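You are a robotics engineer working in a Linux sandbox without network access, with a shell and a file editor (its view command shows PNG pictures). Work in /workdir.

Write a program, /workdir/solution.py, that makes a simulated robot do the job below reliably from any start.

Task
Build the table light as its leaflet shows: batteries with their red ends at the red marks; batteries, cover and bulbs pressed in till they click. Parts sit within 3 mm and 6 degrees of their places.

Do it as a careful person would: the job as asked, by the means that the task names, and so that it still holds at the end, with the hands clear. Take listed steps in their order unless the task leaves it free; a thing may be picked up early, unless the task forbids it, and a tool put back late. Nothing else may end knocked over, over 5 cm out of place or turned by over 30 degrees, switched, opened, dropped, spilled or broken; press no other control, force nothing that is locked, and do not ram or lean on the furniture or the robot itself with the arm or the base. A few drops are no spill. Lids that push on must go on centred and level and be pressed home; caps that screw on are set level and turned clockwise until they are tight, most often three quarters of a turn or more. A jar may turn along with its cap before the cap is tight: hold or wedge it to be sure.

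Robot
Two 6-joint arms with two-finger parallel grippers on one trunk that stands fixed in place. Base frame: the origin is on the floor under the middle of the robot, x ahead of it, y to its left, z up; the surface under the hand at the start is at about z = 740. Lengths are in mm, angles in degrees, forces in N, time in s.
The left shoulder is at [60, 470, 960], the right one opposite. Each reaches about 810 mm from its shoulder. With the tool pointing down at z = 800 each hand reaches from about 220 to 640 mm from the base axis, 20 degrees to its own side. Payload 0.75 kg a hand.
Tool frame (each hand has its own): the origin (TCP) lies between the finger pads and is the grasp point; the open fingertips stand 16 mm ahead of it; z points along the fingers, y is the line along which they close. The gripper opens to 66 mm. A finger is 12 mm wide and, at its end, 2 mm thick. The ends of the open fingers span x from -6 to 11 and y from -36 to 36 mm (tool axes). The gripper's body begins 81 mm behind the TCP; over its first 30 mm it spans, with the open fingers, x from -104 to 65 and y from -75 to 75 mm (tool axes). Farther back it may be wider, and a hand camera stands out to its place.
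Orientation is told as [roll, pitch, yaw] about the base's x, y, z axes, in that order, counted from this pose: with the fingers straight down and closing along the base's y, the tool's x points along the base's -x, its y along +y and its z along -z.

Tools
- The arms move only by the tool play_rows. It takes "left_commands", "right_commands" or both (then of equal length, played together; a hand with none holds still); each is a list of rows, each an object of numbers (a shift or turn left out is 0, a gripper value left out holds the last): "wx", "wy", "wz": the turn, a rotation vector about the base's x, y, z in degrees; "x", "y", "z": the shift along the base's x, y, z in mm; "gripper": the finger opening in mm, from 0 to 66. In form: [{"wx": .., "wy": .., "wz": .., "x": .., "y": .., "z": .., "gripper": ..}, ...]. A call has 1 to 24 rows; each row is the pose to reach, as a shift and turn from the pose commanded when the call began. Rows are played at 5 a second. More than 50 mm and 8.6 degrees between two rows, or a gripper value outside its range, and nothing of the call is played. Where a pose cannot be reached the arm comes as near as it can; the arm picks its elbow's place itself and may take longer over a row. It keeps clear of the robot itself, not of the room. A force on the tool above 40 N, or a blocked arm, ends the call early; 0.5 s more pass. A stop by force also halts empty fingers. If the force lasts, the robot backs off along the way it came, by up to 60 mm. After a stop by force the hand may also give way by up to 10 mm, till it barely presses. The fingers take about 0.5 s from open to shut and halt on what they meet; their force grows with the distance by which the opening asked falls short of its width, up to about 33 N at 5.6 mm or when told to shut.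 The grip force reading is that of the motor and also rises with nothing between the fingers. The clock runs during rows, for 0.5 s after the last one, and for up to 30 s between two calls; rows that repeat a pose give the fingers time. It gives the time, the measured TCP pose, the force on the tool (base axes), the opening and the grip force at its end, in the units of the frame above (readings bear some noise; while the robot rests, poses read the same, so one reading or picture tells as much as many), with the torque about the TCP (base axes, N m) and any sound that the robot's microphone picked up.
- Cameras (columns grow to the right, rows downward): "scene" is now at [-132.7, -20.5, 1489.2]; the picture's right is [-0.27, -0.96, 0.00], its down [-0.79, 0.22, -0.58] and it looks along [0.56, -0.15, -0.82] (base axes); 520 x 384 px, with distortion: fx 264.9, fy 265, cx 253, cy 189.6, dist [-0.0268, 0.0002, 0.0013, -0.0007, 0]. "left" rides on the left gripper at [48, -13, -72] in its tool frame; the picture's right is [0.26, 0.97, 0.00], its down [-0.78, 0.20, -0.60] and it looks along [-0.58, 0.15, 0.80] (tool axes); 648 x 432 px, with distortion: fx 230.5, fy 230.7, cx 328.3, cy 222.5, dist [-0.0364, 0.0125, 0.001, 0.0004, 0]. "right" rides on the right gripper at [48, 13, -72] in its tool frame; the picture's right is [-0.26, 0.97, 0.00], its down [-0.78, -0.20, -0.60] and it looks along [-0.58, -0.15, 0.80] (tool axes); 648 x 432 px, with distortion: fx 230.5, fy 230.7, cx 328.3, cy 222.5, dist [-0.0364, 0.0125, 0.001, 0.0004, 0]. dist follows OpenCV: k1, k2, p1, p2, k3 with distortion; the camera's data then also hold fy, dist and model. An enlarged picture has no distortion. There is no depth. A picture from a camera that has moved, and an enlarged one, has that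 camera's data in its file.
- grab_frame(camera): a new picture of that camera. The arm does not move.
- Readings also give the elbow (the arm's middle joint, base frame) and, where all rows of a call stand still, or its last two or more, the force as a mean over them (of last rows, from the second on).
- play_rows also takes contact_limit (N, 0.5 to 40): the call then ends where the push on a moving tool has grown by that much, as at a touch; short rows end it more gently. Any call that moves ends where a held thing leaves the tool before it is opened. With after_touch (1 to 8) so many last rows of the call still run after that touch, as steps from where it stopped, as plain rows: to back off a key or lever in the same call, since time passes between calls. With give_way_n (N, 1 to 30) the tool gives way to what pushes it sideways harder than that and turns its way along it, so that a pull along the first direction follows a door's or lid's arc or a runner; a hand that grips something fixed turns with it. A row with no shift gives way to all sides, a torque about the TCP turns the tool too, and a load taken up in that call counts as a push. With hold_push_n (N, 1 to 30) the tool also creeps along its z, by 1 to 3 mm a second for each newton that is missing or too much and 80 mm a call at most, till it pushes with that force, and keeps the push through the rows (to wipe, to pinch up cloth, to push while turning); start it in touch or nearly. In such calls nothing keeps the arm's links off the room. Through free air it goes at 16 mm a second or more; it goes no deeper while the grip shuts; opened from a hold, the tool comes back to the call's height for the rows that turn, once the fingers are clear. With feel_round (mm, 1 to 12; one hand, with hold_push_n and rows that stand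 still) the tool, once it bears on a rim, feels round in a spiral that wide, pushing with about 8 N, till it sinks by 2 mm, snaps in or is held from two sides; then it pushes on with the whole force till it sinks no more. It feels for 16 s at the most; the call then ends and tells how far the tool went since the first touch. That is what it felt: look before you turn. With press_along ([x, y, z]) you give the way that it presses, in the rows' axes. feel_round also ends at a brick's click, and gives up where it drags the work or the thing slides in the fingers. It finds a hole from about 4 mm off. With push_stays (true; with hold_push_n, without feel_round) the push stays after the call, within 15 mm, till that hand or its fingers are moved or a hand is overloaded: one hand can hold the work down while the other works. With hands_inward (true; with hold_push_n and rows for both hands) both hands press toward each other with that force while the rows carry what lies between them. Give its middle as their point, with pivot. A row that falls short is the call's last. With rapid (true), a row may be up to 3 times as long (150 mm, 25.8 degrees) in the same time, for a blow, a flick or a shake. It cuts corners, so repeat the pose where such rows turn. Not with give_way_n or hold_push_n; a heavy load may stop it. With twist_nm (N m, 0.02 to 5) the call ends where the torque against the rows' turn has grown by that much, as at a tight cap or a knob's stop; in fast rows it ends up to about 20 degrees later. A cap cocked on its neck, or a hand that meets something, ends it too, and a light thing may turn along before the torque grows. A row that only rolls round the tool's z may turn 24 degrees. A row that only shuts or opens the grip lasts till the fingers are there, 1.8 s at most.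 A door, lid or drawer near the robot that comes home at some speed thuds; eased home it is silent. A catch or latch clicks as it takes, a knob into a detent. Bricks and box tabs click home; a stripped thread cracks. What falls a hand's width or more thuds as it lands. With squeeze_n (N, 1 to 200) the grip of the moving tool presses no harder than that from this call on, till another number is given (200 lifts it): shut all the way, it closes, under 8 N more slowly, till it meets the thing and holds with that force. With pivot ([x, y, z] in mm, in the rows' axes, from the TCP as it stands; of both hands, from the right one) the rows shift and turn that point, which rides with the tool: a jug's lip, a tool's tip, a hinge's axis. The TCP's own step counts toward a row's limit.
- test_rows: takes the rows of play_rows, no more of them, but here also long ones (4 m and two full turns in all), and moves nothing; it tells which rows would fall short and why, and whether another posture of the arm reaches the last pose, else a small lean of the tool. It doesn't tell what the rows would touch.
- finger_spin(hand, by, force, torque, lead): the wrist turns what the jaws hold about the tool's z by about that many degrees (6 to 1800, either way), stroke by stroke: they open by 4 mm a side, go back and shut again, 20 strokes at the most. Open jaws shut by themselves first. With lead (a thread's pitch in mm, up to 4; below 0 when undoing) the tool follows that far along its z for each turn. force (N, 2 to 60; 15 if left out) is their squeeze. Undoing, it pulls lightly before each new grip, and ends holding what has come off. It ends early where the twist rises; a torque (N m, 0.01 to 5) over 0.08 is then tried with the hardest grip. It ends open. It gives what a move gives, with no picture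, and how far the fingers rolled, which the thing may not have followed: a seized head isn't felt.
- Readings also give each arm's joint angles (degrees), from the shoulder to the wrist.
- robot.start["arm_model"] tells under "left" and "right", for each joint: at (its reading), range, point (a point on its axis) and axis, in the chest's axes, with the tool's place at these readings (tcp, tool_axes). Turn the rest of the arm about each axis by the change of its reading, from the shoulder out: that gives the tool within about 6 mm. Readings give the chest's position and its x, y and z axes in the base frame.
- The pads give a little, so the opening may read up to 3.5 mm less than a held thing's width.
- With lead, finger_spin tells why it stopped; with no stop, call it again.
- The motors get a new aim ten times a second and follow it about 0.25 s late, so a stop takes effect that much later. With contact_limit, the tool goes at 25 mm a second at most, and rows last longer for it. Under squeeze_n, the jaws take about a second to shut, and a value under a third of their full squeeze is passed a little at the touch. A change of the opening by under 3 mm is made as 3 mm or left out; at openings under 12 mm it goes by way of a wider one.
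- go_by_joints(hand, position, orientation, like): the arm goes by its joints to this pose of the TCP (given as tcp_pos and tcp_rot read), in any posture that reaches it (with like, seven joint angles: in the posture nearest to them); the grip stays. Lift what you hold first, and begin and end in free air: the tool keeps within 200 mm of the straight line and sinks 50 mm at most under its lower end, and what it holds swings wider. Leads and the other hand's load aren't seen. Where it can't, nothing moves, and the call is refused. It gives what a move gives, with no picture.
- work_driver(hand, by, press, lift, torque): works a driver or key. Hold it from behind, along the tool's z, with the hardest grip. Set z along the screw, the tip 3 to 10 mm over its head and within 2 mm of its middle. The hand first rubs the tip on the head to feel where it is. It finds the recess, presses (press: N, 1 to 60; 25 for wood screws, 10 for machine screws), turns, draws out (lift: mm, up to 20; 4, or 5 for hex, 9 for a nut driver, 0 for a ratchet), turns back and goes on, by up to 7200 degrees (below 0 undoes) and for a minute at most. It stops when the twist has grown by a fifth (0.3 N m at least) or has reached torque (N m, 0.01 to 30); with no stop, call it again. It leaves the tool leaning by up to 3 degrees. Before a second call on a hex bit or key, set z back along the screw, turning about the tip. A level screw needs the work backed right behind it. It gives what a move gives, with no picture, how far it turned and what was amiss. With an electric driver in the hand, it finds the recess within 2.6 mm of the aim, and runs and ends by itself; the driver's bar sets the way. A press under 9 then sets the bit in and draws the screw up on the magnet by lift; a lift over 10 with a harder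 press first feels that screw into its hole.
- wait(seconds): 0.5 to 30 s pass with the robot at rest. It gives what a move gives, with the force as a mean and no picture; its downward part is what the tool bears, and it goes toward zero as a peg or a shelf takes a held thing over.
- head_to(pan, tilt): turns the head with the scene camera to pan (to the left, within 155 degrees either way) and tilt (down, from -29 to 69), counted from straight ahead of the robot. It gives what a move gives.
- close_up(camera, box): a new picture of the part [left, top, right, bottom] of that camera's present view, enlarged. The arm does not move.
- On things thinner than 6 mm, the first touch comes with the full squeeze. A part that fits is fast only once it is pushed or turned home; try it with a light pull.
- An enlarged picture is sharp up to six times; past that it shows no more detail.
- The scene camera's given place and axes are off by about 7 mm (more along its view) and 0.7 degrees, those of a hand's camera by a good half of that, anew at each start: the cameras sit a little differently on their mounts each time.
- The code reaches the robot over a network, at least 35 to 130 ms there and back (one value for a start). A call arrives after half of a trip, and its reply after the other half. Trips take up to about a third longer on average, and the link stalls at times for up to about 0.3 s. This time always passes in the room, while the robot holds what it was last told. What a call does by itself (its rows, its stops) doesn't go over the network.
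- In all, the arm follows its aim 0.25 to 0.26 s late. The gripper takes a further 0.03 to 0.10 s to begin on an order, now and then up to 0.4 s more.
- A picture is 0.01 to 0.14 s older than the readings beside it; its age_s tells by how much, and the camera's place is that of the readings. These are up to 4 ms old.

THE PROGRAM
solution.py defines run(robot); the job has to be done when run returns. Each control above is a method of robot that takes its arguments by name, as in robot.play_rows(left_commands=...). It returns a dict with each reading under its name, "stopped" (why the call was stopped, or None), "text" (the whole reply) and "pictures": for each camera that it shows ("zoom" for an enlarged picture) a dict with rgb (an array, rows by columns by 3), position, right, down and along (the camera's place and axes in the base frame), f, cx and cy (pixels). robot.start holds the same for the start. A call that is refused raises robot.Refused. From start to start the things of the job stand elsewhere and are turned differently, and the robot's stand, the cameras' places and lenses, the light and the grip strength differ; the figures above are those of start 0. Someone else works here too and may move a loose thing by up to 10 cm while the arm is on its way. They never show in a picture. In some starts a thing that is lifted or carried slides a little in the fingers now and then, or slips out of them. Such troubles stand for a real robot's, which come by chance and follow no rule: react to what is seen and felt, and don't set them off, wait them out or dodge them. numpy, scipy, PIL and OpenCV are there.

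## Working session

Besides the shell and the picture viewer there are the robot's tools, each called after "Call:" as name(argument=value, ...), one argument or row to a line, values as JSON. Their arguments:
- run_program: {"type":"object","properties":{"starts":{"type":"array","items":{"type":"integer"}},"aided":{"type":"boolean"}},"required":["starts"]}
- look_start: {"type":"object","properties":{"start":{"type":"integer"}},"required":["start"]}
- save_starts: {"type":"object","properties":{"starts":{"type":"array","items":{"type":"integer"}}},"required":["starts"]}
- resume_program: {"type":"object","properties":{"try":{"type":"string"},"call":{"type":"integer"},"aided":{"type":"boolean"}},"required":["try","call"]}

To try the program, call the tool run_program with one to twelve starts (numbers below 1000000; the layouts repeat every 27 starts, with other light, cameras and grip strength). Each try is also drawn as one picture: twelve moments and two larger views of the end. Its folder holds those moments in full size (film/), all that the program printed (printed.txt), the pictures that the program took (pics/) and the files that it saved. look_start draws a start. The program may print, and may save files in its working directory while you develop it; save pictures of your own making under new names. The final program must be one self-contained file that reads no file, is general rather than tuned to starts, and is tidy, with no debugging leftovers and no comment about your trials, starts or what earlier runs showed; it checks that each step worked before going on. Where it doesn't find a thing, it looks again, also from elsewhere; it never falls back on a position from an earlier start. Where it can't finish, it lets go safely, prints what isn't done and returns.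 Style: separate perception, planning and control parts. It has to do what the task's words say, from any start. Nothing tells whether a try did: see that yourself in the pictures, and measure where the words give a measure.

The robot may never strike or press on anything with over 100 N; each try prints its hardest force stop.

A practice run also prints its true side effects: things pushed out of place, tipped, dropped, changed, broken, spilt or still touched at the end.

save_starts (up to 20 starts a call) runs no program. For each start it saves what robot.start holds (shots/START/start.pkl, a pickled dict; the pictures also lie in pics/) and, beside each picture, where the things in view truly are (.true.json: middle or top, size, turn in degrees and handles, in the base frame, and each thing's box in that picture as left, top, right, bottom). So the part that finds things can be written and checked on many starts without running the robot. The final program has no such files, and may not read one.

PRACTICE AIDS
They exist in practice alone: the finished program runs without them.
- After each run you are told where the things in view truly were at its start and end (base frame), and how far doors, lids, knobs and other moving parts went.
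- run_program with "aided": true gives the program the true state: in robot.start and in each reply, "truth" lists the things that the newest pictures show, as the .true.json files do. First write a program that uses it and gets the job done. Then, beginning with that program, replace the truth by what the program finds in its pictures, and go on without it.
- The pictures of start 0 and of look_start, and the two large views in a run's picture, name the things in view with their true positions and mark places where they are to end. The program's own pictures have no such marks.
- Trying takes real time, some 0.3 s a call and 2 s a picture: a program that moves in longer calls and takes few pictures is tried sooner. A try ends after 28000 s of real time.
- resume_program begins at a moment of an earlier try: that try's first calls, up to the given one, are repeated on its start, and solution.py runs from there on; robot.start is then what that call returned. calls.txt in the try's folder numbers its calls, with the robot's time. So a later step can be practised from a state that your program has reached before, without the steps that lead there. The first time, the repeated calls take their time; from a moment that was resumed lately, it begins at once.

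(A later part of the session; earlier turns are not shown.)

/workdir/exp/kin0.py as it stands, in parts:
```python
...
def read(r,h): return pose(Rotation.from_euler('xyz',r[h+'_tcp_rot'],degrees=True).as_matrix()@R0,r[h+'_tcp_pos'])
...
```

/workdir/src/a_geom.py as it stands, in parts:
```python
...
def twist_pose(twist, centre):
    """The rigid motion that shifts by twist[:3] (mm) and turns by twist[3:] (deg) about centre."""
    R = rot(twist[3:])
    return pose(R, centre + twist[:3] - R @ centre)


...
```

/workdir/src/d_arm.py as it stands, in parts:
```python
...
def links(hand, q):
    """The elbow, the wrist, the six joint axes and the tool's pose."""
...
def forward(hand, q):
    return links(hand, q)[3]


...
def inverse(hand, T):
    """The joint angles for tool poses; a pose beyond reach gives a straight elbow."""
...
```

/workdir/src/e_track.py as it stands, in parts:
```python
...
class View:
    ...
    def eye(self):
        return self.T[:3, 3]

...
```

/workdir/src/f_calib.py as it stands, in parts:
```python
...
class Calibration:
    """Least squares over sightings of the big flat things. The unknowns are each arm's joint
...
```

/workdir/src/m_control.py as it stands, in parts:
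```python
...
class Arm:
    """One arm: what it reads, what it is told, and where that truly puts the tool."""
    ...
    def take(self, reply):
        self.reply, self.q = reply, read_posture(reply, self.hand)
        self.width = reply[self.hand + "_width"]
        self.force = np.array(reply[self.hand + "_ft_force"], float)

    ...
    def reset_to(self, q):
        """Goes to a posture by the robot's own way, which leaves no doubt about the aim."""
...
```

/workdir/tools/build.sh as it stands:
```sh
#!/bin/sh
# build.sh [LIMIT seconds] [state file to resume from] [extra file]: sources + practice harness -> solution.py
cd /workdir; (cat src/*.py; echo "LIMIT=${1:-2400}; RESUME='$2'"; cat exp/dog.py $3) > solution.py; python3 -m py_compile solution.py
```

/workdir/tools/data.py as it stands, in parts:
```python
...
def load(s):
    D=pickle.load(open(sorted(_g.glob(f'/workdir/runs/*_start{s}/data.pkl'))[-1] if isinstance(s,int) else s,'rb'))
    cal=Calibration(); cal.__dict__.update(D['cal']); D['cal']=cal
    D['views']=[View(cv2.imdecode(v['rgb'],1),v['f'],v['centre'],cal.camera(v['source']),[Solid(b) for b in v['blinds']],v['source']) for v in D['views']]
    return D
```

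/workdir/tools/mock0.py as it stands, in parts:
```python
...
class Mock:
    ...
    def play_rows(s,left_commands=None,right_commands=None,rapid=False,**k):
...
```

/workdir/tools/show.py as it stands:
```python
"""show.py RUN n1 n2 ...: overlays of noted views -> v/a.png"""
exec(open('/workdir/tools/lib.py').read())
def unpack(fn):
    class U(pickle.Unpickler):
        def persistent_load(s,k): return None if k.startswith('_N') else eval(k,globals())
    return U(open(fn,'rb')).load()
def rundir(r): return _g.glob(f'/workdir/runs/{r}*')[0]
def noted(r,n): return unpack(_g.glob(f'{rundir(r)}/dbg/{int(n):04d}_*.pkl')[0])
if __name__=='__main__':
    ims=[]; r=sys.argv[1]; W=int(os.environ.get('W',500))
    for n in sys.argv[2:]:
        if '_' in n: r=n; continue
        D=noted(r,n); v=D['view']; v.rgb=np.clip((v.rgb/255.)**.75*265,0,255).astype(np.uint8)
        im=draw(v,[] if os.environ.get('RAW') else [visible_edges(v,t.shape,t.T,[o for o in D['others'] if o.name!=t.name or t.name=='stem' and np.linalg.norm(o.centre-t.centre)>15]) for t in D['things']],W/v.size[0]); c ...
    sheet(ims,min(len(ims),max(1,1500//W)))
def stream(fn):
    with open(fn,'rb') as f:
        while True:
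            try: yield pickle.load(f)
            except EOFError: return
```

```bash
cd /workdir; python3 - <<'E'
import pickle,numpy as np
np.set_printoptions(precision=2,suppress=True,linewidth=200,floatmode='fixed',sign=' ')
L=pickle.load(open('runs/015_start8/L.pkl','rb'))
p=None
for tag,aim,q,raw,f in L:
    if p is not None: print(f'{tag:5s}',aim-p[1],'dq',q-p[2],'lag',aim-q, 'raw-q',(raw-q).round(1))
    p=(tag,aim,q)
E
cat runs/014_start8/log.txt | cut -c1-260
```

```text
zero  [ 0.00  0.00  0.00  0.00  0.00  0.00] dq [-0.00  0.01 -0.03 -0.00  0.01  0.00] lag [ 0.01 -0.50 -0.95  0.26 -0.08  0.27] raw-q [ 0.00 -0.00  0.00  0.10  0.00 -0.00]
zero  [ 0.00  0.00  0.00  0.00  0.00  0.00] dq [ 0.00  0.04 -0.07 -0.00  0.02  0.01] lag [ 0.01 -0.54 -0.88  0.26 -0.10  0.27] raw-q [ 0.00 -0.00  0.00  0.10 -0.00 -0.00]
zero  [ 0.00  0.00  0.00  0.00  0.00  0.00] dq [-0.01 -0.01 -0.00  0.04 -0.05 -0.02] lag [ 0.01 -0.53 -0.88  0.23 -0.05  0.28] raw-q [ 0.00 -0.00  0.00  0.00  0.00 -0.00]
pre   [ 1.50  0.00  0.00  0.00  0.00  0.00] dq [ 1.39 -0.03  0.05  0.11 -0.23  0.13] lag [ 0.13 -0.50 -0.93  0.12  0.18  0.16] raw-q [ 0.00 -0.00 -0.00  0.00 -0.00 -0.00]
up0   [ 0.12  0.00  0.00  0.00  0.00  0.00] dq [ 0.03  0.05 -0.04 -0.00  0.19  0.03] lag [ 0.21 -0.55 -0.89  0.12 -0.01  0.12] raw-q [-0.00 -0.10  0.00  0.00 -0.00 -0.10]
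up0   [ 0.12  0.00  0.00  0.00  0.00  0.00] dq [ 0.21 -0.04 -0.02 -0.04  0.10  0.23] lag [ 0.12 -0.52 -0.87  0.16 -0.11 -0.10] raw-q [-0.00 -0.00  0.00  0.10 -0.00 -0.10]
up0   [ 0.12  0.00  0.00  0.00  0.00  0.00] dq [ 0.10  0.01  0.02  0.04 -0.09  0.08] lag [ 0.14 -0.53 -0.89  0.12 -0.03 -0.18] raw-q [-0.00 -0.00  0.00  0.00  0.10 -0.10]
up0   [ 0.12  0.00  0.00  0.00  0.00  0.00] dq [ 0.00  0.06 -0.10  0.09  0.08 -0.12] lag [ 0.26 -0.59 -0.80  0.03 -0.10 -0.07] raw-q [-0.00  0.00  0.00  0.00 -0.00 -0.10]
up0   [ 0.12  0.00  0.00  0.00  0.00  0.00] dq [ 0.02 -0.00  0.01  0.02 -0.05 -0.07] lag [ 0.37 -0.58 -0.81  0.01 -0.05  0.00] raw-q [ 0.10  0.00 -0.00  0.00  0.00  0.00]
up0   [ 0.12  0.00  0.00  0.00  0.00  0.00] dq [ 0.19  0.01  0.00 -0.06 -0.07  0.01] lag [ 0.29 -0.59 -0.81  0.07  0.02 -0.00] raw-q [-0.00  0.00 -0.00  0.10  0.00 -0.00]
zero  [ 0.00  0.00  0.00  0.00  0.00  0.00] dq [ 0.01  0.00 -0.01  0.00 -0.00  0.01] lag [ 0.28 -0.59 -0.80  0.07  0.02 -0.01] raw-q [-0.00  0.00 -0.00  0.10  0.00 -0.00]
dn0   [-0.20  0.00  0.00  0.00  0.00  0.00] dq [-0.01  0.03 -0.03  0.04 -0.10 -0.02] lag [ 0.08 -0.62 -0.78  0.03  0.12  0.00] raw-q [-0.00 -0.00  0.00  0.00  0.00  0.00]
dn0   [-0.20  0.00  0.00  0.00  0.00  0.00] dq [ 0.00  0.00  0.00  0.00  0.00  0.00] lag [-0.12 -0.62 -0.78  0.03  0.12  0.00] raw-q [-0.00 -0.00  0.00  0.00  0.00  0.00]
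dn0   [-0.20  0.00  0.00  0.00  0.00  0.00] dq [-0.02  0.04 -0.01  0.00  0.22 -0.03] lag [-0.30 -0.66 -0.76  0.03 -0.09  0.03] raw-q [-0.00 -0.10 -0.10  0.00  0.00 -0.10]
dn0   [-0.20  0.00  0.00  0.00  0.00  0.00] dq [-0.21  0.06 -0.06 -0.00  0.03 -0.01] lag [-0.29 -0.72 -0.70  0.03 -0.12  0.04] raw-q [-0.00 -0.00 -0.00  0.00  0.10 -0.10]
dn0   [-0.20  0.00  0.00  0.00  0.00  0.00] dq [-0.11 -0.00 -0.08 -0.04  0.09  0.02] lag [-0.38 -0.71 -0.62  0.07 -0.22  0.03] raw-q [ 0.00 -0.00  0.10  0.10 -0.00 -0.10]
dn0   [-0.20  0.00  0.00  0.00  0.00  0.00] dq [-0.36  0.03 -0.00  0.14 -0.03 -0.01] lag [-0.22 -0.74 -0.62 -0.07 -0.19  0.04] raw-q [-0.00 -0.00 -0.00  0.00  0.00 -0.10]
dn0   [-0.20  0.00  0.00  0.00  0.00  0.00] dq [-0.19 -0.03  0.04  0.00  0.02 -0.09] lag [-0.23 -0.71 -0.66 -0.07 -0.21  0.13] raw-q [-0.00 -0.00 -0.10  0.00 -0.00 -0.10]
dn0   [-0.20  0.00  0.00  0.00  0.00  0.00] dq [-0.08  0.03 -0.08 -0.14 -0.15 -0.03] lag [-0.34 -0.74 -0.58  0.07 -0.06  0.16] raw-q [ 0.00 -0.00  0.00  0.10  0.00 -0.00]
dn0   [-0.20  0.00  0.00  0.00  0.00  0.00] dq [-0.25  0.02 -0.02  0.01 -0.00  0.04] lag [-0.30 -0.77 -0.56  0.06 -0.06  0.12] raw-q [-0.00  0.00  0.00  0.10  0.00 -0.10]
pre   [ 0.00  1.50  0.00  0.00  0.00  0.00] dq [-0.01  1.08  0.04 -0.00 -0.37  0.03] lag [-0.29 -0.35 -0.60  0.06  0.31  0.09] raw-q [-0.00  0.10  0.00  0.10  0.00 -0.10]
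up1   [ 0.00  0.12  0.00  0.00  0.00  0.00] dq [-0.02  0.03  0.05  0.02 -0.13 -0.01] lag [-0.27 -0.26 -0.65  0.04  0.44  0.10] raw-q [ 0.00  0.00 -0.00  0.00  0.00 -0.00]
up1   [ 0.00  0.12  0.00  0.00  0.00  0.00] dq [-0.00  0.06  0.05  0.01 -0.16 -0.02] lag [-0.27 -0.20 -0.70  0.04  0.60  0.11] raw-q [ 0.00 -0.00  0.00  0.00 -0.00  0.00]
up1   [ 0.00  0.12  0.00  0.00  0.00  0.00] dq [-0.01  0.42  0.05 -0.04  0.63  0.25] lag [-0.25 -0.50 -0.74  0.08 -0.03 -0.14] raw-q [ 0.00  0.00 -0.00 -0.00 -0.00 -0.00]
up1   [ 0.00  0.12  0.00  0.00  0.00  0.00] dq [-0.00  0.04  0.02 -0.00 -0.04 -0.01] lag [-0.25 -0.43 -0.77  0.08  0.02 -0.13] raw-q [ 0.00 -0.00 -0.10 -0.00  0.00 -0.00]
up1   [ 0.00  0.12  0.00  0.00  0.00  0.00] dq [ 0.01  0.04 -0.08 -0.03 -0.14  0.01] lag [-0.26 -0.35 -0.69  0.11  0.16 -0.14] raw-q [ 0.00  0.10  0.00  0.00 -0.00 -0.00]
up1   [ 0.00  0.12  0.00  0.00  0.00  0.00] dq [ 0.01 -0.01  0.03 -0.03 -0.13  0.01] lag [-0.26 -0.22 -0.72  0.14  0.29 -0.15] raw-q [ 0.00  0.10 -0.00  0.00 -0.00 -0.00]
zero  [ 0.00  0.00  0.00  0.00  0.00  0.00] dq [-0.01  0.01  0.02 -0.00 -0.02 -0.01] lag [-0.26 -0.23 -0.74  0.14  0.31 -0.14] raw-q [ 0.00  0.00 -0.00  0.00  0.00 -0.00]
dn1   [ 0.00 -0.20  0.00  0.00  0.00  0.00] dq [-0.02  0.03 -0.02  0.02  0.12 -0.02] lag [-0.24 -0.46 -0.71  0.11  0.19 -0.12] raw-q [ 0.00  0.00 -0.00  0.00 -0.00 -0.00]
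dn1   [ 0.00 -0.20  0.00  0.00  0.00  0.00] dq [ 0.01  0.00  0.03 -0.04  0.29  0.02] lag [-0.25 -0.66 -0.75  0.15 -0.10 -0.14] raw-q [-0.10  0.00 -0.00  0.00  0.00 -0.00]
dn1   [ 0.00 -0.20  0.00  0.00  0.00  0.00] dq [-0.01  0.03 -0.04  0.03  0.12 -0.01] lag [-0.23 -0.88 -0.70  0.12 -0.22 -0.13] raw-q [-0.10 -0.00 -0.00  0.00 -0.00 -0.00]
dn1   [ 0.00 -0.20  0.00  0.00  0.00  0.00] dq [-0.03  0.05 -0.23 -0.02 -0.42 -0.01] lag [-0.20 -1.14 -0.47  0.14  0.20 -0.12] raw-q [-0.00 -0.10  0.00  0.00 -0.00 -0.00]
dn1   [ 0.00 -0.20  0.00  0.00  0.00  0.00] dq [-0.00 -0.05  0.08  0.06  0.29 -0.01] lag [-0.20 -1.29 -0.55  0.09 -0.09 -0.11] raw-q [-0.00 -0.00 -0.00 -0.00  0.00 -0.00]
dn1   [ 0.00 -0.20  0.00  0.00  0.00  0.00] dq [-0.00  0.02 -0.03 -0.03 -0.16  0.00] lag [-0.20 -1.50 -0.52  0.12  0.06 -0.11] raw-q [-0.00 -0.00 -0.00  0.00 -0.00 -0.00]
dn1   [ 0.00 -0.20  0.00  0.00  0.00  0.00] dq [-0.01 -0.04  0.04  0.02  0.18 -0.01] lag [-0.19 -1.66 -0.55  0.09 -0.11 -0.10] raw-q [-0.00  0.00 -0.10 -0.00 -0.00 -0.00]
dn1   [ 0.00 -0.20  0.00  0.00  0.00  0.00] dq [-0.00 -0.01 -0.03 -0.01  0.27  0.01] lag [-0.18 -1.85 -0.52  0.10 -0.39 -0.11] raw-q [-0.00  0.00 -0.00  0.00  0.00 -0.00]
dn1   [ 0.00 -0.20  0.00  0.00  0.00  0.00] dq [ 0.01  0.01 -0.05 -0.13 -0.17 -0.03] lag [-0.20 -2.06 -0.47  0.23 -0.22 -0.09] raw-q [-0.00  0.00  0.00  0.00 -0.00  0.00]
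pre   [ 0.00  0.00  1.50  0.00  0.00  0.00] dq [ 0.00 -0.16  1.36  0.19 -0.13  0.05] lag [-0.20 -1.90 -0.34  0.04 -0.09 -0.14] raw-q [-0.00 -0.00 -0.00  0.00  0.00 -0.00]
up2   [ 0.00  0.00  0.12  0.00  0.00  0.00] dq [-0.02 -0.02  0.22 -0.03 -0.31 -0.03] lag [-0.18 -1.88 -0.44  0.07  0.22 -0.10] raw-q [-0.00  0.00 -0.10  0.10  0.00 -0.00]
up2   [ 0.00  0.00  0.12  0.00  0.00  0.00] dq [-0.01 -0.03  0.06  0.04 -0.11 -0.03] lag [-0.17 -1.84 -0.38  0.03  0.34 -0.08] raw-q [ 0.00  0.00 -0.00  0.00  0.00  0.00]
up2   [ 0.00  0.00  0.12  0.00  0.00  0.00] dq [-0.02 -0.08  0.32 -0.00 -0.20  0.01] lag [-0.15 -1.77 -0.58  0.03  0.54 -0.09] raw-q [ 0.00  0.00  0.10  0.00  0.00 -0.10]
up2   [ 0.00  0.00  0.12  0.00  0.00  0.00] dq [ 0.03 -0.06  0.05 -0.27  0.26  0.03] lag [-0.18 -1.71 -0.51  0.30  0.28 -0.12] raw-q [-0.00 -0.00  0.00 -0.00  0.10 -0.10]
up2   [ 0.00  0.00  0.12  0.00  0.00  0.00] dq [-0.00  0.00 -0.00  0.00 -0.03 -0.00] lag [-0.18 -1.71 -0.39  0.30  0.31 -0.12] raw-q [-0.00 -0.00  0.00 -0.00  0.00 -0.10]
up2   [ 0.00  0.00  0.12  0.00  0.00  0.00] dq [-0.01  0.01 -0.03  0.09  0.44 -0.00] lag [-0.17 -1.72 -0.24  0.21 -0.13 -0.12] raw-q [ 0.00 -0.00  0.00  0.00  0.10 -0.00]
zero  [ 0.00  0.00  0.00  0.00  0.00  0.00] dq [-0.00 -0.01 -0.00 -0.00  0.01  0.00] lag [-0.17 -1.71 -0.24  0.21 -0.14 -0.12] raw-q [ 0.00 -0.00  0.00  0.00  0.10 -0.00]
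dn2   [ 0.00  0.00 -0.20  0.00  0.00  0.00] dq [-0.02 -0.03  0.01  0.05 -0.07 -0.05] lag [-0.15 -1.69 -0.45  0.16 -0.07 -0.07] raw-q [ 0.00 -0.00  0.00 -0.00  0.00 -0.10]
dn2   [ 0.00  0.00 -0.20  0.00  0.00  0.00] dq [-0.00 -0.01 -0.00 -0.00  0.01  0.00] lag [-0.15 -1.67 -0.65  0.16 -0.08 -0.07] raw-q [ 0.00  0.00  0.00 -0.00  0.00 -0.10]
dn2   [ 0.00  0.00 -0.20  0.00  0.00  0.00] dq [-0.00 -0.04  0.01  0.15 -0.40  0.02] lag [-0.14 -1.64 -0.86  0.01  0.32 -0.09] raw-q [ 0.00 -0.10  0.00  0.00  0.00 -0.10]
dn2   [ 0.00  0.00 -0.20  0.00  0.00  0.00] dq [ 0.02 -0.06  0.05 -0.01  0.27  0.02] lag [-0.17 -1.58 -1.11  0.02  0.05 -0.11] raw-q [ 0.00 -0.00 -0.00  0.00  0.10 -0.10]
dn2   [ 0.00  0.00 -0.20  0.00  0.00  0.00] dq [-0.02  0.06 -0.13 -0.10 -0.24 -0.05] lag [-0.15 -1.64 -1.18  0.12  0.29 -0.06] raw-q [ 0.00 -0.10 -0.00  0.00 -0.00 -0.10]
dn2   [ 0.00  0.00 -0.20  0.00  0.00  0.00] dq [ 0.00 -0.05 -0.44 -0.05  0.34 -0.00] lag [-0.15 -1.59 -0.95  0.17 -0.05 -0.06] raw-q [ 0.00 -0.00 -0.10 -0.00  0.00 -0.10]
dn2   [ 0.00  0.00 -0.20  0.00  0.00  0.00] dq [-0.01 -0.06 -0.04  0.17  0.03  0.03] lag [-0.14 -1.53 -1.11  0.00 -0.08 -0.09] raw-q [ 0.00  0.10 -0.00  0.00  0.00 -0.10]
dn2   [ 0.00  0.00 -0.20  0.00  0.00  0.00] dq [-0.02  0.06 -0.11 -0.14 -0.15 -0.05] lag [-0.12 -1.59 -1.20  0.14  0.08 -0.04] raw-q [ 0.10 -0.00 -0.00  0.00 -0.00 -0.00]
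dn2   [ 0.00  0.00 -0.20  0.00  0.00  0.00] dq [ 0.01 -0.01 -0.48 -0.05  0.29  0.00] lag [-0.14 -1.57 -0.92  0.19 -0.22 -0.04] raw-q [ 0.00  0.00 -0.00 -0.00 -0.00 -0.00]
pre   [ 0.00  0.00  0.00  0.00  1.50  0.00] dq [-0.01 -0.04 -0.01  0.10  0.94 -0.01] lag [-0.12 -1.53 -0.91  0.09  0.34 -0.03] raw-q [-0.00  0.00 -0.00 -0.00  0.00 -0.00]
up4   [ 0.00  0.00  0.00  0.00  0.12  0.00] dq [-0.01 -0.00 -0.01  0.03  0.09 -0.01] lag [-0.11 -1.53 -0.90  0.07  0.38 -0.02] raw-q [-0.00 -0.00 -0.00 -0.00 -0.00 -0.00]
up4   [ 0.00  0.00  0.00  0.00  0.12  0.00] dq [ 0.01 -0.03  0.01 -0.04 -0.02  0.02] lag [-0.11 -1.50 -0.91  0.11  0.51 -0.03] raw-q [-0.00 -0.00 -0.00  0.10 -0.00 -0.00]
up4   [ 0.00  0.00  0.00  0.00  0.12  0.00] dq [-0.01 -0.03  0.06  0.05 -0.10  0.05] lag [-0.10 -1.47 -0.97  0.06  0.73 -0.08] raw-q [-0.00  0.00  0.00  0.10  0.10 -0.10]
up4   [ 0.00  0.00  0.00  0.00  0.12  0.00] dq [-0.00  0.02 -0.03  0.08  0.62 -0.01] lag [-0.10 -1.49 -0.94 -0.02  0.23 -0.07] raw-q [-0.00 -0.00  0.00 -0.00  0.00 -0.10]
up4   [ 0.00  0.00  0.00  0.00  0.12  0.00] dq [-0.02 -0.05  0.03  0.00 -0.18 -0.02] lag [-0.08 -1.43 -0.97 -0.02  0.53 -0.06] raw-q [-0.00  0.00  0.00 -0.00  0.00 -0.10]
up4   [ 0.00  0.00  0.00  0.00  0.12  0.00] dq [-0.00 -0.01 -0.00 -0.00  0.01  0.00] lag [-0.08 -1.42 -0.97 -0.02  0.64 -0.06] raw-q [-0.00  0.10  0.00 -0.00  0.00 -0.10]
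zero  [ 0.00  0.00  0.00  0.00  0.00  0.00] dq [-0.00 -0.02  0.03 -0.00 -0.01 -0.00] lag [-0.08 -1.41 -1.00 -0.02  0.65 -0.05] raw-q [ 0.00 -0.00 -0.00 -0.00  0.00 -0.10]
dn4   [ 0.00  0.00  0.00  0.00 -0.20  0.00] dq [ 0.02 -0.02 -0.01 -0.03  0.11  0.03] lag [-0.09 -1.39 -0.99  0.01  0.35 -0.08] raw-q [-0.00 -0.00 -0.00  0.00  0.00 -0.10]
dn4   [ 0.00  0.00  0.00  0.00 -0.20  0.00] dq [-0.01 -0.02 -0.01 -0.00  0.02 -0.00] lag [-0.08 -1.38 -0.97  0.02  0.13 -0.08] raw-q [-0.00  0.00  0.00  0.00  0.00 -0.10]
dn4   [ 0.00  0.00  0.00  0.00 -0.20  0.00] dq [ 0.04 -0.00 -0.23 -0.01  0.22 -0.02] lag [-0.12 -1.37 -0.75  0.03 -0.29 -0.06] raw-q [-0.00  0.00  0.00  0.00 -0.00 -0.10]
dn4   [ 0.00  0.00  0.00  0.00 -0.20  0.00] dq [-0.05 -0.02  0.00 -0.07 -1.04 -0.04] lag [-0.07 -1.36 -0.75  0.10  0.55 -0.02] raw-q [ 0.00  0.00  0.00  0.10  0.00 -0.00]
dn4   [ 0.00  0.00  0.00  0.00 -0.20  0.00] dq [ 0.01 -0.01 -0.00 -0.02  0.01  0.01] lag [-0.08 -1.35 -0.75  0.12  0.34 -0.04] raw-q [-0.00  0.00  0.00  0.00  0.00 -0.00]
dn4   [ 0.00  0.00  0.00  0.00 -0.20  0.00] dq [-0.00 -0.01 -0.00 -0.00  0.01  0.00] lag [-0.08 -1.34 -0.75  0.12  0.13 -0.04] raw-q [-0.00  0.00  0.00  0.00  0.00 -0.00]
dn4   [ 0.00  0.00  0.00  0.00 -0.20  0.00] dq [-0.02 -0.02  0.03  0.03 -0.08 -0.03] lag [-0.06 -1.31 -0.77  0.09  0.01 -0.01] raw-q [ 0.00  0.10  0.00 -0.00 -0.00 -0.00]
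dn4   [ 0.00  0.00  0.00  0.00 -0.20  0.00] dq [ 0.01 -0.00 -0.02 -0.03 -0.07  0.02] lag [-0.07 -1.31 -0.75  0.12 -0.12 -0.03] raw-q [ 0.00 -0.00 -0.10  0.00  0.10 -0.00]
dn4   [ 0.00  0.00  0.00  0.00 -0.20  0.00] dq [ 0.02  0.01  0.01  0.02 -0.26  0.00] lag [-0.09 -1.32 -0.76  0.11 -0.06 -0.03] raw-q [-0.00 -0.00 -0.10  0.00  0.00 -0.00]
big   [ 2.00  3.00  2.00  2.00 -3.00  2.00] dq [ 2.14  1.85  1.94  1.91 -3.58  1.88] lag [-0.23 -0.17 -0.70  0.20  0.52  0.09] raw-q [-0.10  0.00 -0.00  0.00  0.00 -0.10]
wait  [ 0.00  0.00  0.00  0.00  0.00  0.00] dq [ 0.02  0.03  0.24  0.05 -0.33 -0.02] lag [-0.25 -0.20 -0.94  0.15  0.85  0.10] raw-q [ 0.00 -0.00 -0.10  0.00  0.00  0.00]
zero  [ 0.00  0.00  0.00  0.00  0.00  0.00] dq [ 0.01  0.01  0.00 -0.03  0.02  0.02] lag [-0.27 -0.21 -0.94  0.18  0.83  0.08] raw-q [ 0.00 -0.00  0.00  0.10  0.00 -0.00]
zero  [ 0.00  0.00  0.00  0.00  0.00  0.00] dq [ 0.00  0.01  0.07  0.00 -0.02 -0.01] lag [-0.27 -0.22 -1.01  0.17  0.85  0.09] raw-q [ 0.00  0.10 -0.00  0.10  0.00 -0.00]
big   [-2.00 -3.00 -2.00 -2.00  3.00 -2.00] dq [-2.19 -1.35 -1.72 -1.66  3.50 -1.45] lag [-0.08 -1.87 -1.29 -0.16  0.36 -0.45] raw-q [-0.00  0.00 -0.00  0.00  0.00 -0.10]
wait  [ 0.00  0.00  0.00  0.00  0.00  0.00] dq [-0.03 -0.07 -0.04 -0.09  0.17 -0.05] lag [-0.06 -1.80 -1.26 -0.08  0.19 -0.40] raw-q [ 0.00 -0.00  0.00  0.00 -0.00  0.00]
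zero  [ 0.00  0.00  0.00  0.00  0.00  0.00] dq [-0.01 -0.02 -0.03  0.03 -0.01 -0.01] lag [-0.05 -1.78 -1.23 -0.11  0.20 -0.39] raw-q [ 0.00 -0.00 -0.10 -0.00 -0.00  0.00]
zero  [ 0.00  0.00  0.00  0.00  0.00  0.00] dq [ 0.01 -0.04 -0.05 -0.07  0.02  0.03] lag [-0.05 -1.74 -1.18 -0.04  0.18 -0.42] raw-q [ 0.00  0.00  0.00  0.10 -0.00 -0.00]
big   [ 2.00  3.00  2.00  2.00 -3.00  2.00] dq [ 2.23  1.46  1.24  1.61 -2.92  1.59] lag [-0.28 -0.20 -0.42  0.35  0.09 -0.01] raw-q [-0.00 -0.00 -0.00  0.10 -0.00 -0.00]
wait  [ 0.00  0.00  0.00  0.00  0.00  0.00] dq [ 0.03  0.05  0.12  0.06 -0.19  0.05] lag [-0.31 -0.25 -0.54  0.29  0.28 -0.06] raw-q [-0.00 -0.10  0.00  0.10  0.10 -0.10]
zero  [ 0.00  0.00  0.00  0.00  0.00  0.00] dq [-0.03  0.04  0.04  0.06 -0.01  0.05] lag [-0.28 -0.28 -0.58  0.23  0.29 -0.11] raw-q [ 0.00 -0.00 -0.00  0.00  0.10 -0.00]
zero  [ 0.00  0.00  0.00  0.00  0.00  0.00] dq [ 0.01  0.03  0.00 -0.03  0.03  0.01] lag [-0.29 -0.31 -0.59  0.26  0.26 -0.13] raw-q [-0.00 -0.00 -0.00  0.10  0.00 -0.00]
1 c13 7s wide 
2 c14 7s leaflet reading=(('red', 'yellow', 'green', 'purple', 'blue'), [60.0, 80.0, 100.0, 80.0, 60.0])
3 c16 13s tour hand=left q=[48 3.0 84 -20.0 93 -97] ok=[True, True, False]
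4 c17 13s fingers share=1.00 n=182 off=[-2.0 1.3 9.0 -0.1 0.1 0.0]
5 c19 16s tour hand=left q=[24 52 42 45 103 51] ok=[True, False, False]
6 c21 18s tour hand=left q=[-8.0 22 76 32 88 59] ok=[True, False, False]
7 c23 21s tour hand=left q=[36 -21 117 2.0 85 10.0] ok=[True, False, False]
8 c25 22s tour hand=left q=[76 23 86 -27 68 59] ok=[True, False, False]
9 c27 25s tour hand=left q=[8.0 18.0 72 17.0 102 55] ok=[True, False, False]
10 c30 29s tour hand=right q=[27 25 50 10.0 108 77] ok=[True, False, False]
11 c31 29s fingers share=0.57 n=169 off=[0.2 -0.6 -12.9 0.2 -0.3 0.0]
12 c33 33s tour hand=right q=[25 61 26 45 104 -88] ok=[True, True, False]
13 c35 35s tour hand=right q=[43 -1.0 106 -23 53 -139] ok=[True, True, False]
14 c36 35s fingers share=0.84 n=182 off=[-4.8 1.4 -3.0 0.2 -0.3 -0.3]
15 c38 37s tour hand=right q=[89 -24 128 -29 76 -97] ok=[True, True, False]
16 c40 39s tour hand=right q=[64 11.0 103 -12.0 40 -120] ok=[True, True, False]
17 c42 41s tour hand=right q=[70 -17.0 124 -35 63 -133] ok=[True, True, False]
18 c42 41s search missing={} doubtful=[('stem', array([224., 243., 780.]), np.float64(0.6)), ('stem', array([251., 407., 798.]), np.float64(0.57)), ('red shade', array([ 223., -147.,  764.]), np.float64(0.52)), ('bulb', array([309., 170., 747.]), np.float64(0.
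19 c45 65s tour hand=left q=[22 -10.0 122 24 78 -10.0] ok=[True, False]
20 c47 66s tour hand=left q=[9.0 2.0 117 6.0 85 -17.0] ok=[True, False]
21 c50 70s tour hand=right q=[38 2.0 109 25 71 77] ok=[False, False]
22 c50 70s search missing={} doubtful=[('stem', array([224., 244., 780.]), np.float64(0.62)), ('stem', array([251., 407., 798.]), np.float64(0.55)), ('red shade', array([ 223., -148.,  764.]), np.float64(0.49)), ('bulb', array([309., 170., 747.]), np.float64(0
23 c53 95s tour hand=left q=[28 12.0 101 24 75 -6.0] ok=[True, False]
24 c53 95s search missing={} doubtful=[('stem', array([224., 243., 780.]), np.float64(0.63)), ('stem', array([251., 407., 798.]), np.float64(0.56)), ('red shade', array([ 223., -148.,  764.]), np.float64(0.49))]
25 c53 95s MOVE part=battery at=[572 224 755] arm=left cost=0.63 to=[346 42 780] seat=True
26 c55 116s loose share=0.95 n=120 like=0.84
27 c55 116s inspect d=[-1.8 0.5 -0.0 -1.3 -0.3 -0.1] over=-3.96 grip=(array([ 0., 90.,  0.]), np.float64(26.2), np.float64(0.6))
36 c67 129s grip left=1.46 miss=[0.4 0.3 1.2 -0.6 0.7 0.0] width=12.70 f=[-8.2 3.6 5.0] ff=32.70
37 c69 131s held share=0.89 n=83 d=[-0.6 -0.0 -2.1 0.8 0.0 -0.1] w=12.70
38 c71 134s held share=0.89 n=83 d=[0.1 0.0 0.0 0.2 0.3 -0.4] w=12.70
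39 c71 134s guide share=0.78 n=160 d=[-0.8 -0.2 0.3 -0.1 0.1 -0.1]
41 c74 137s held share=0.90 n=83 d=[0.1 -0.0 -0.2 0.2 -0.0 0.1] w=12.70
42 c74 137s guide share=0.79 n=159 d=[-0.2 -0.1 0.8 0.3 -0.6 -0.4]
47 c78 141s lined left=0.43 miss=[0.1 -0.1 12.3 -0.3 0.4 -0.0] f=[5.1 -7.5 -2.5] lag=[0.2 -2.1 -0.1 -0.1 -0.2 -0.3]
48 c79 142s touch miss=[0.3 0.7 4.1 -0.0 -0.1 0.0] f=[-1.9 3.0 4.2] click=0
49 c80 144s press N=4.00 miss=[0.2 0.9 0.8 0.1 -0.1 -0.1] f=[-0.7 1.4 5.9] click=0 w=12.70
50 c81 145s press N=12.00 miss=[0.4 1.0 -1.9 0.1 -0.1 0.0] f=[-0.1 1.1 12.5] click=0 w=12.70
51 c82 146s press N=20.00 miss=[0.4 1.0 -2.0 0.2 -0.1 0.0] f=[0.6 0.4 20.6] click=0 w=12.70
52 c83 148s press N=28.00 miss=[0.5 1.1 -2.1 0.2 -0.1 0.0] f=[-1.0 4.0 27.2] click=0 w=12.70
53 c85 149s held share=0.90 n=59 d=[-0.5 -0.1 0.5 0.1 0.8 0.9] w=12.70
54 c85 149s guide share=0.75 n=153 d=[-1.4 0.2 0.3 -0.4 -0.1 -0.1]
55 c85 149s seated off=[1.8 0.3 -2.1 -0.0 0.1 -1.2] f=[0.2 -0.4 -2.0]
59 c91 154s held share=0.81 n=83 d=[0.0 0.0 -0.0 0.0 0.4 0.1] w=12.70
60 c91 154s guide share=0.41 n=166 d=[-0.0 2.2 0.3 0.2 -0.1 0.2]
```

```bash
cd /workdir; python3 - <<'E'
exec(open('tools/show.py').read().split("if __name__")[0])
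import pickle
def stream(fn):
    with open(fn,'rb') as f:
        while True:
            try: yield pickle.load(f)
            except EOFError: return
C=list(stream('runs/015_start8/dbg/calls.pkl'))
print(C[25][2]); print(C[25][3]['text'])
C=list(stream('runs/014_start8/dbg/calls.pkl'))
for c in C:
    if c[0] in (81,): print(c[3]['text']); print({k:v for k,v in c[3].items() if k!='text'})
E
head -30 runs/015_start8/calls.txt | cut -c1-300
```

```text
{'left_commands': [{'x': -0.15140842813656263, 'y': 0.23693293476266497, 'z': -1.0977404296479563, 'wx': 0.1011168494592472, 'wy': 0.06461720169919476, 'wz': -2.1912252304245373e-15}, {'x': -0.15140842813656263, 'y': 0.23693293476266497, 'z': -1.0977404296479563, 'wx': 0.1011168494592472, 'wy': 0.06461720169919476, 'wz': -2.1912252304245373e-15}]}
time: 25.8
left_tcp_pos: [310.9, 15.2, 817.0]
left_tcp_rot: [-4.1, 8.0, 6.4]
left_ft_force: [-2.8, 4.4, 1.9]
left_wrist_torque: [-0.07, -0.02, -0.07]
left_width: 66.0
left_finger_force: 0.0
left_joint angles: [57.7, 42.4, 0.0, 72.7, 9.9, 65.0, 60.1]
left_elbow: [191.9, 262.1, 1141.2]
right_tcp_pos: [326.9, -133.5, 1005.1]
right_tcp_rot: [-1.0, 0.6, 0.1]
right_ft_force: [0.2, -0.1, 0.1]
right_wrist_torque: [0.02, 0.04, 0.02]
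right_width: 66.0
right_finger_force: 0.1
right_joint angles: [51.6, 14.9, 0.0, 80.7, -0.1, 85.5, 51.5]
right_elbow: [144.1, -364.1, 1234.1]
left joints allow a turn about the tool's z of: [230.0, -110.0]
chest position: [0.0, 0.1, 960.0]
chest axes: [[1.0, 0.0, 0.0], [0.0, 1.0, 0.0], [0.0, 0.0, 1.0]]
head pan, tilt: [4.6, 57.9]
time: 145.0
left_tcp_pos: [325.6, 43.2, 790.5]
left_tcp_rot: [2.3, 1.6, 16.0]
left_ft_force: [-0.1, 1.1, 12.5]
left_wrist_torque: [-0.03, 0.07, -0.03]
left_width: 12.7
left_finger_force: 33.3
left_joint angles: [57.7, 43.6, 0.0, 75.6, 1.0, 63.4, 73.1]
left_elbow: [192.8, 259.1, 1136.0]
right_tcp_pos: [199.7, -642.1, 1086.3]
right_tcp_rot: [-0.3, -0.6, -50.0]
right_ft_force: [0.2, -0.1, 0.1]
right_wrist_torque: [0.0, 0.0, -0.02]
right_width: 66.0
right_finger_force: 0.0
right_joint angles: [-50.7, -26.2, 0.0, 110.4, -0.2, 95.2, -0.7]
right_elbow: [10.1, -408.9, 1255.0]
left joints allow a turn about the tool's z of: [240.0, -100.0]
chest position: [-0.1, 0.1, 960.0]
chest axes: [[1.0, 0.0, 0.0001], [0.0, 1.0, 0.0], [-0.0001, 0.0, 1.0]]
head pan, tilt: [-0.1, 52.0]
heard: snap
{'stopped': None, 'time': 145.0, 'left_tcp_pos': [325.6, 43.2, 790.5], 'left_tcp_rot': [2.3, 1.6, 16.0], 'left_ft_force': [-0.1, 1.1, 12.5], 'left_wrist_torque': [-0.03, 0.07, -0.03], 'left_width': 12.7, 'left_finger_force': 33.3, 'left_joint angles': [57.7, 43.6, 0.0, 75.6, 1.0, 63.4, 73.1], 'left_elbow': [192.8, 259.1, 1136.0], 'right_tcp_pos': [199.7, -642.1, 1086.3], 'right_tcp_rot': [-0.3, -0.6, -50.0], 'right_ft_force': [0.2, -0.1, 0.1], 'right_wrist_torque': [0.0, 0.0, -0.02], 'right_width': 66.0, 'right_finger_force': 0.0, 'right_joint angles': [-50.7, -26.2, 0.0, 110.4, -0.2, 95.2, -0.7], 'right_elbow': [10.1, -408.9, 1255.0], "left joints allow a turn about the tool's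 z of": [240.0, -100.0], 'chest position': [-0.1, 0.1, 960.0], 'chest axes': [[1.0, 0.0, 0.0001], [0.0, 1.0, 0.0], [-0.0001, 0.0, 1.0]], 'head pan, tilt': [-0.1, 52.0], 'heard': 'snap'}
1 1.4 s go_by_joints
2 2.3 s play_rows
3 3.3 s play_rows
4 4.3 s play_rows
5 5.3 s play_rows
6 6.2 s play_rows
7 7.2 s play_rows
8 8.2 s play_rows
9 9.2 s play_rows
10 10.1 s play_rows
11 11.1 s play_rows
12 12.1 s play_rows
13 13.1 s play_rows
14 14.0 s play_rows
15 15.0 s play_rows
16 16.0 s play_rows
17 17.0 s play_rows
18 17.9 s play_rows
19 18.9 s play_rows
20 19.9 s play_rows
21 20.9 s play_rows
22 21.9 s play_rows
23 22.8 s play_rows
24 23.8 s play_rows
25 24.8 s play_rows
26 25.8 s play_rows
27 26.7 s play_rows
28 27.7 s play_rows
29 28.7 s play_rows
30 29.7 s play_rows
```

```bash
cd /workdir; cat > exp/tiny2.py <<'E'
def _run(robot):
    c=Calibration(); a=Arm(robot,'left',c); L=[]; a.reset_to(np.array([57.,40,72,10,65,60])); T=[forward('left',a.aim)]
    def go(tag,*tw):
        rows=[dict(zip(("x","y","z","wx","wy","wz"),np.array(t,float).tolist())) for t in tw]
        a.take(robot.play_rows(left_commands=rows)); T[0]=twist_pose(np.array(tw[-1],float),T[0][:3,3])@T[0]
        L.append((tag,inverse('left',T[0]),a.q.copy(),T[0].copy()))
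    ax=links('left',a.aim)[2][4]; e=np.eye(6)
    for k in range(10): go('x',.6*e[0],.6*e[0])
    for k in range(8): go('z',.6*e[2],.6*e[2])
    for k in range(16): go('r5',np.r_[0,0,0,.15*ax],np.r_[0,0,0,.15*ax])
    for k in range(12): go('wz',.2*e[5],.2*e[5])
    for k in range(12): go('wx',.2*e[3],.2*e[3])
    for k in range(6): go('loop',6*e[2],0*e[2],0*e[2])
    for k in range(6): go('loopr',np.r_[0,0,0,2*ax],0*e[2],0*e[2])
    for k in range(6): go('far',(-1)**k*20*e[2],(-1)**k*20*e[2])
    pickle.dump(L,open('L.pkl','wb'))
E
tools/build.sh 600 "" exp/tiny2.py
```

```text
(no output)
```

Call:
run_program(
  starts=[8],
  aided=true,
)

```text
start 8: the program ran to its end; ended at 78 s after 77 calls; force stops 0; side effects: none; picture: runs/016_start8/film.png
truly, at the start (base frame, mm): table light base middle [356.0, 19.0, 761.0], turned -162.0 degrees; short stem middle [247.0, 172.0, 770.0], turned -43.0 degrees; red shade middle [224.0, -147.0, 764.0], turned -179.0 degrees; medium stem middle [432.0, 217.0, 765.0], turned -106.0 degrees; yellow shade middle [530.0, -211.0, 768.0], turned 111.0 degrees; tall stem middle [245.0, 407.0, 798.0], turned -180.0 degrees; green shade middle [404.0, -300.0, 768.0], turned 44.0 degrees; medium stem middle [221.0, 244.0, 780.0], turned 131.0 degrees; purple shade middle [474.0, -284.0, 768.0], turned -79.0 degrees; short stem middle [506.0, 298.0, 778.0], turned 163.0 degrees; blue shade middle [482.0, -117.0, 768.0], turned 89.0 degrees; push-in bulb middle [397.0, 431.0, 755.0], turned -102.0 degrees; push-in bulb middle [307.0, 171.0, 747.0], turned 174.0 degrees; push-in bulb middle [399.0, 318.0, 755.0], turned -131.0 degrees; push-in bulb middle [533.0, 345.0, 755.0], turned -5.0 degrees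; battery middle [599.0, 331.0, 747.0], turned 108.0 degrees
truly, at the end (base frame, mm): table light base middle [356.0, 19.0, 761.0], turned -162.0 degrees; short stem middle [247.0, 172.0, 770.0], turned -43.0 degrees; red shade middle [224.0, -147.0, 764.0], turned -179.0 degrees; medium stem middle [432.0, 217.0, 765.0], turned -106.0 degrees; yellow shade middle [530.0, -211.0, 768.0], turned 111.0 degrees; tall stem middle [245.0, 407.0, 798.0], turned -180.0 degrees; green shade middle [404.0, -300.0, 768.0], turned 44.0 degrees; medium stem middle [221.0, 244.0, 780.0], turned 131.0 degrees; purple shade middle [474.0, -284.0, 768.0], turned -79.0 degrees; short stem middle [506.0, 298.0, 778.0], turned 163.0 degrees; blue shade middle [482.0, -117.0, 768.0], turned 89.0 degrees; push-in bulb middle [397.0, 431.0, 755.0], turned -102.0 degrees; push-in bulb middle [307.0, 171.0, 747.0], turned 174.0 degrees; push-in bulb middle [399.0, 318.0, 755.0], turned -131.0 degrees; push-in bulb middle [533.0, 345.0, 755.0], turned -5.0 degrees; battery middle [599.0, 331.0, 747.0], turned 108.0 degrees
```

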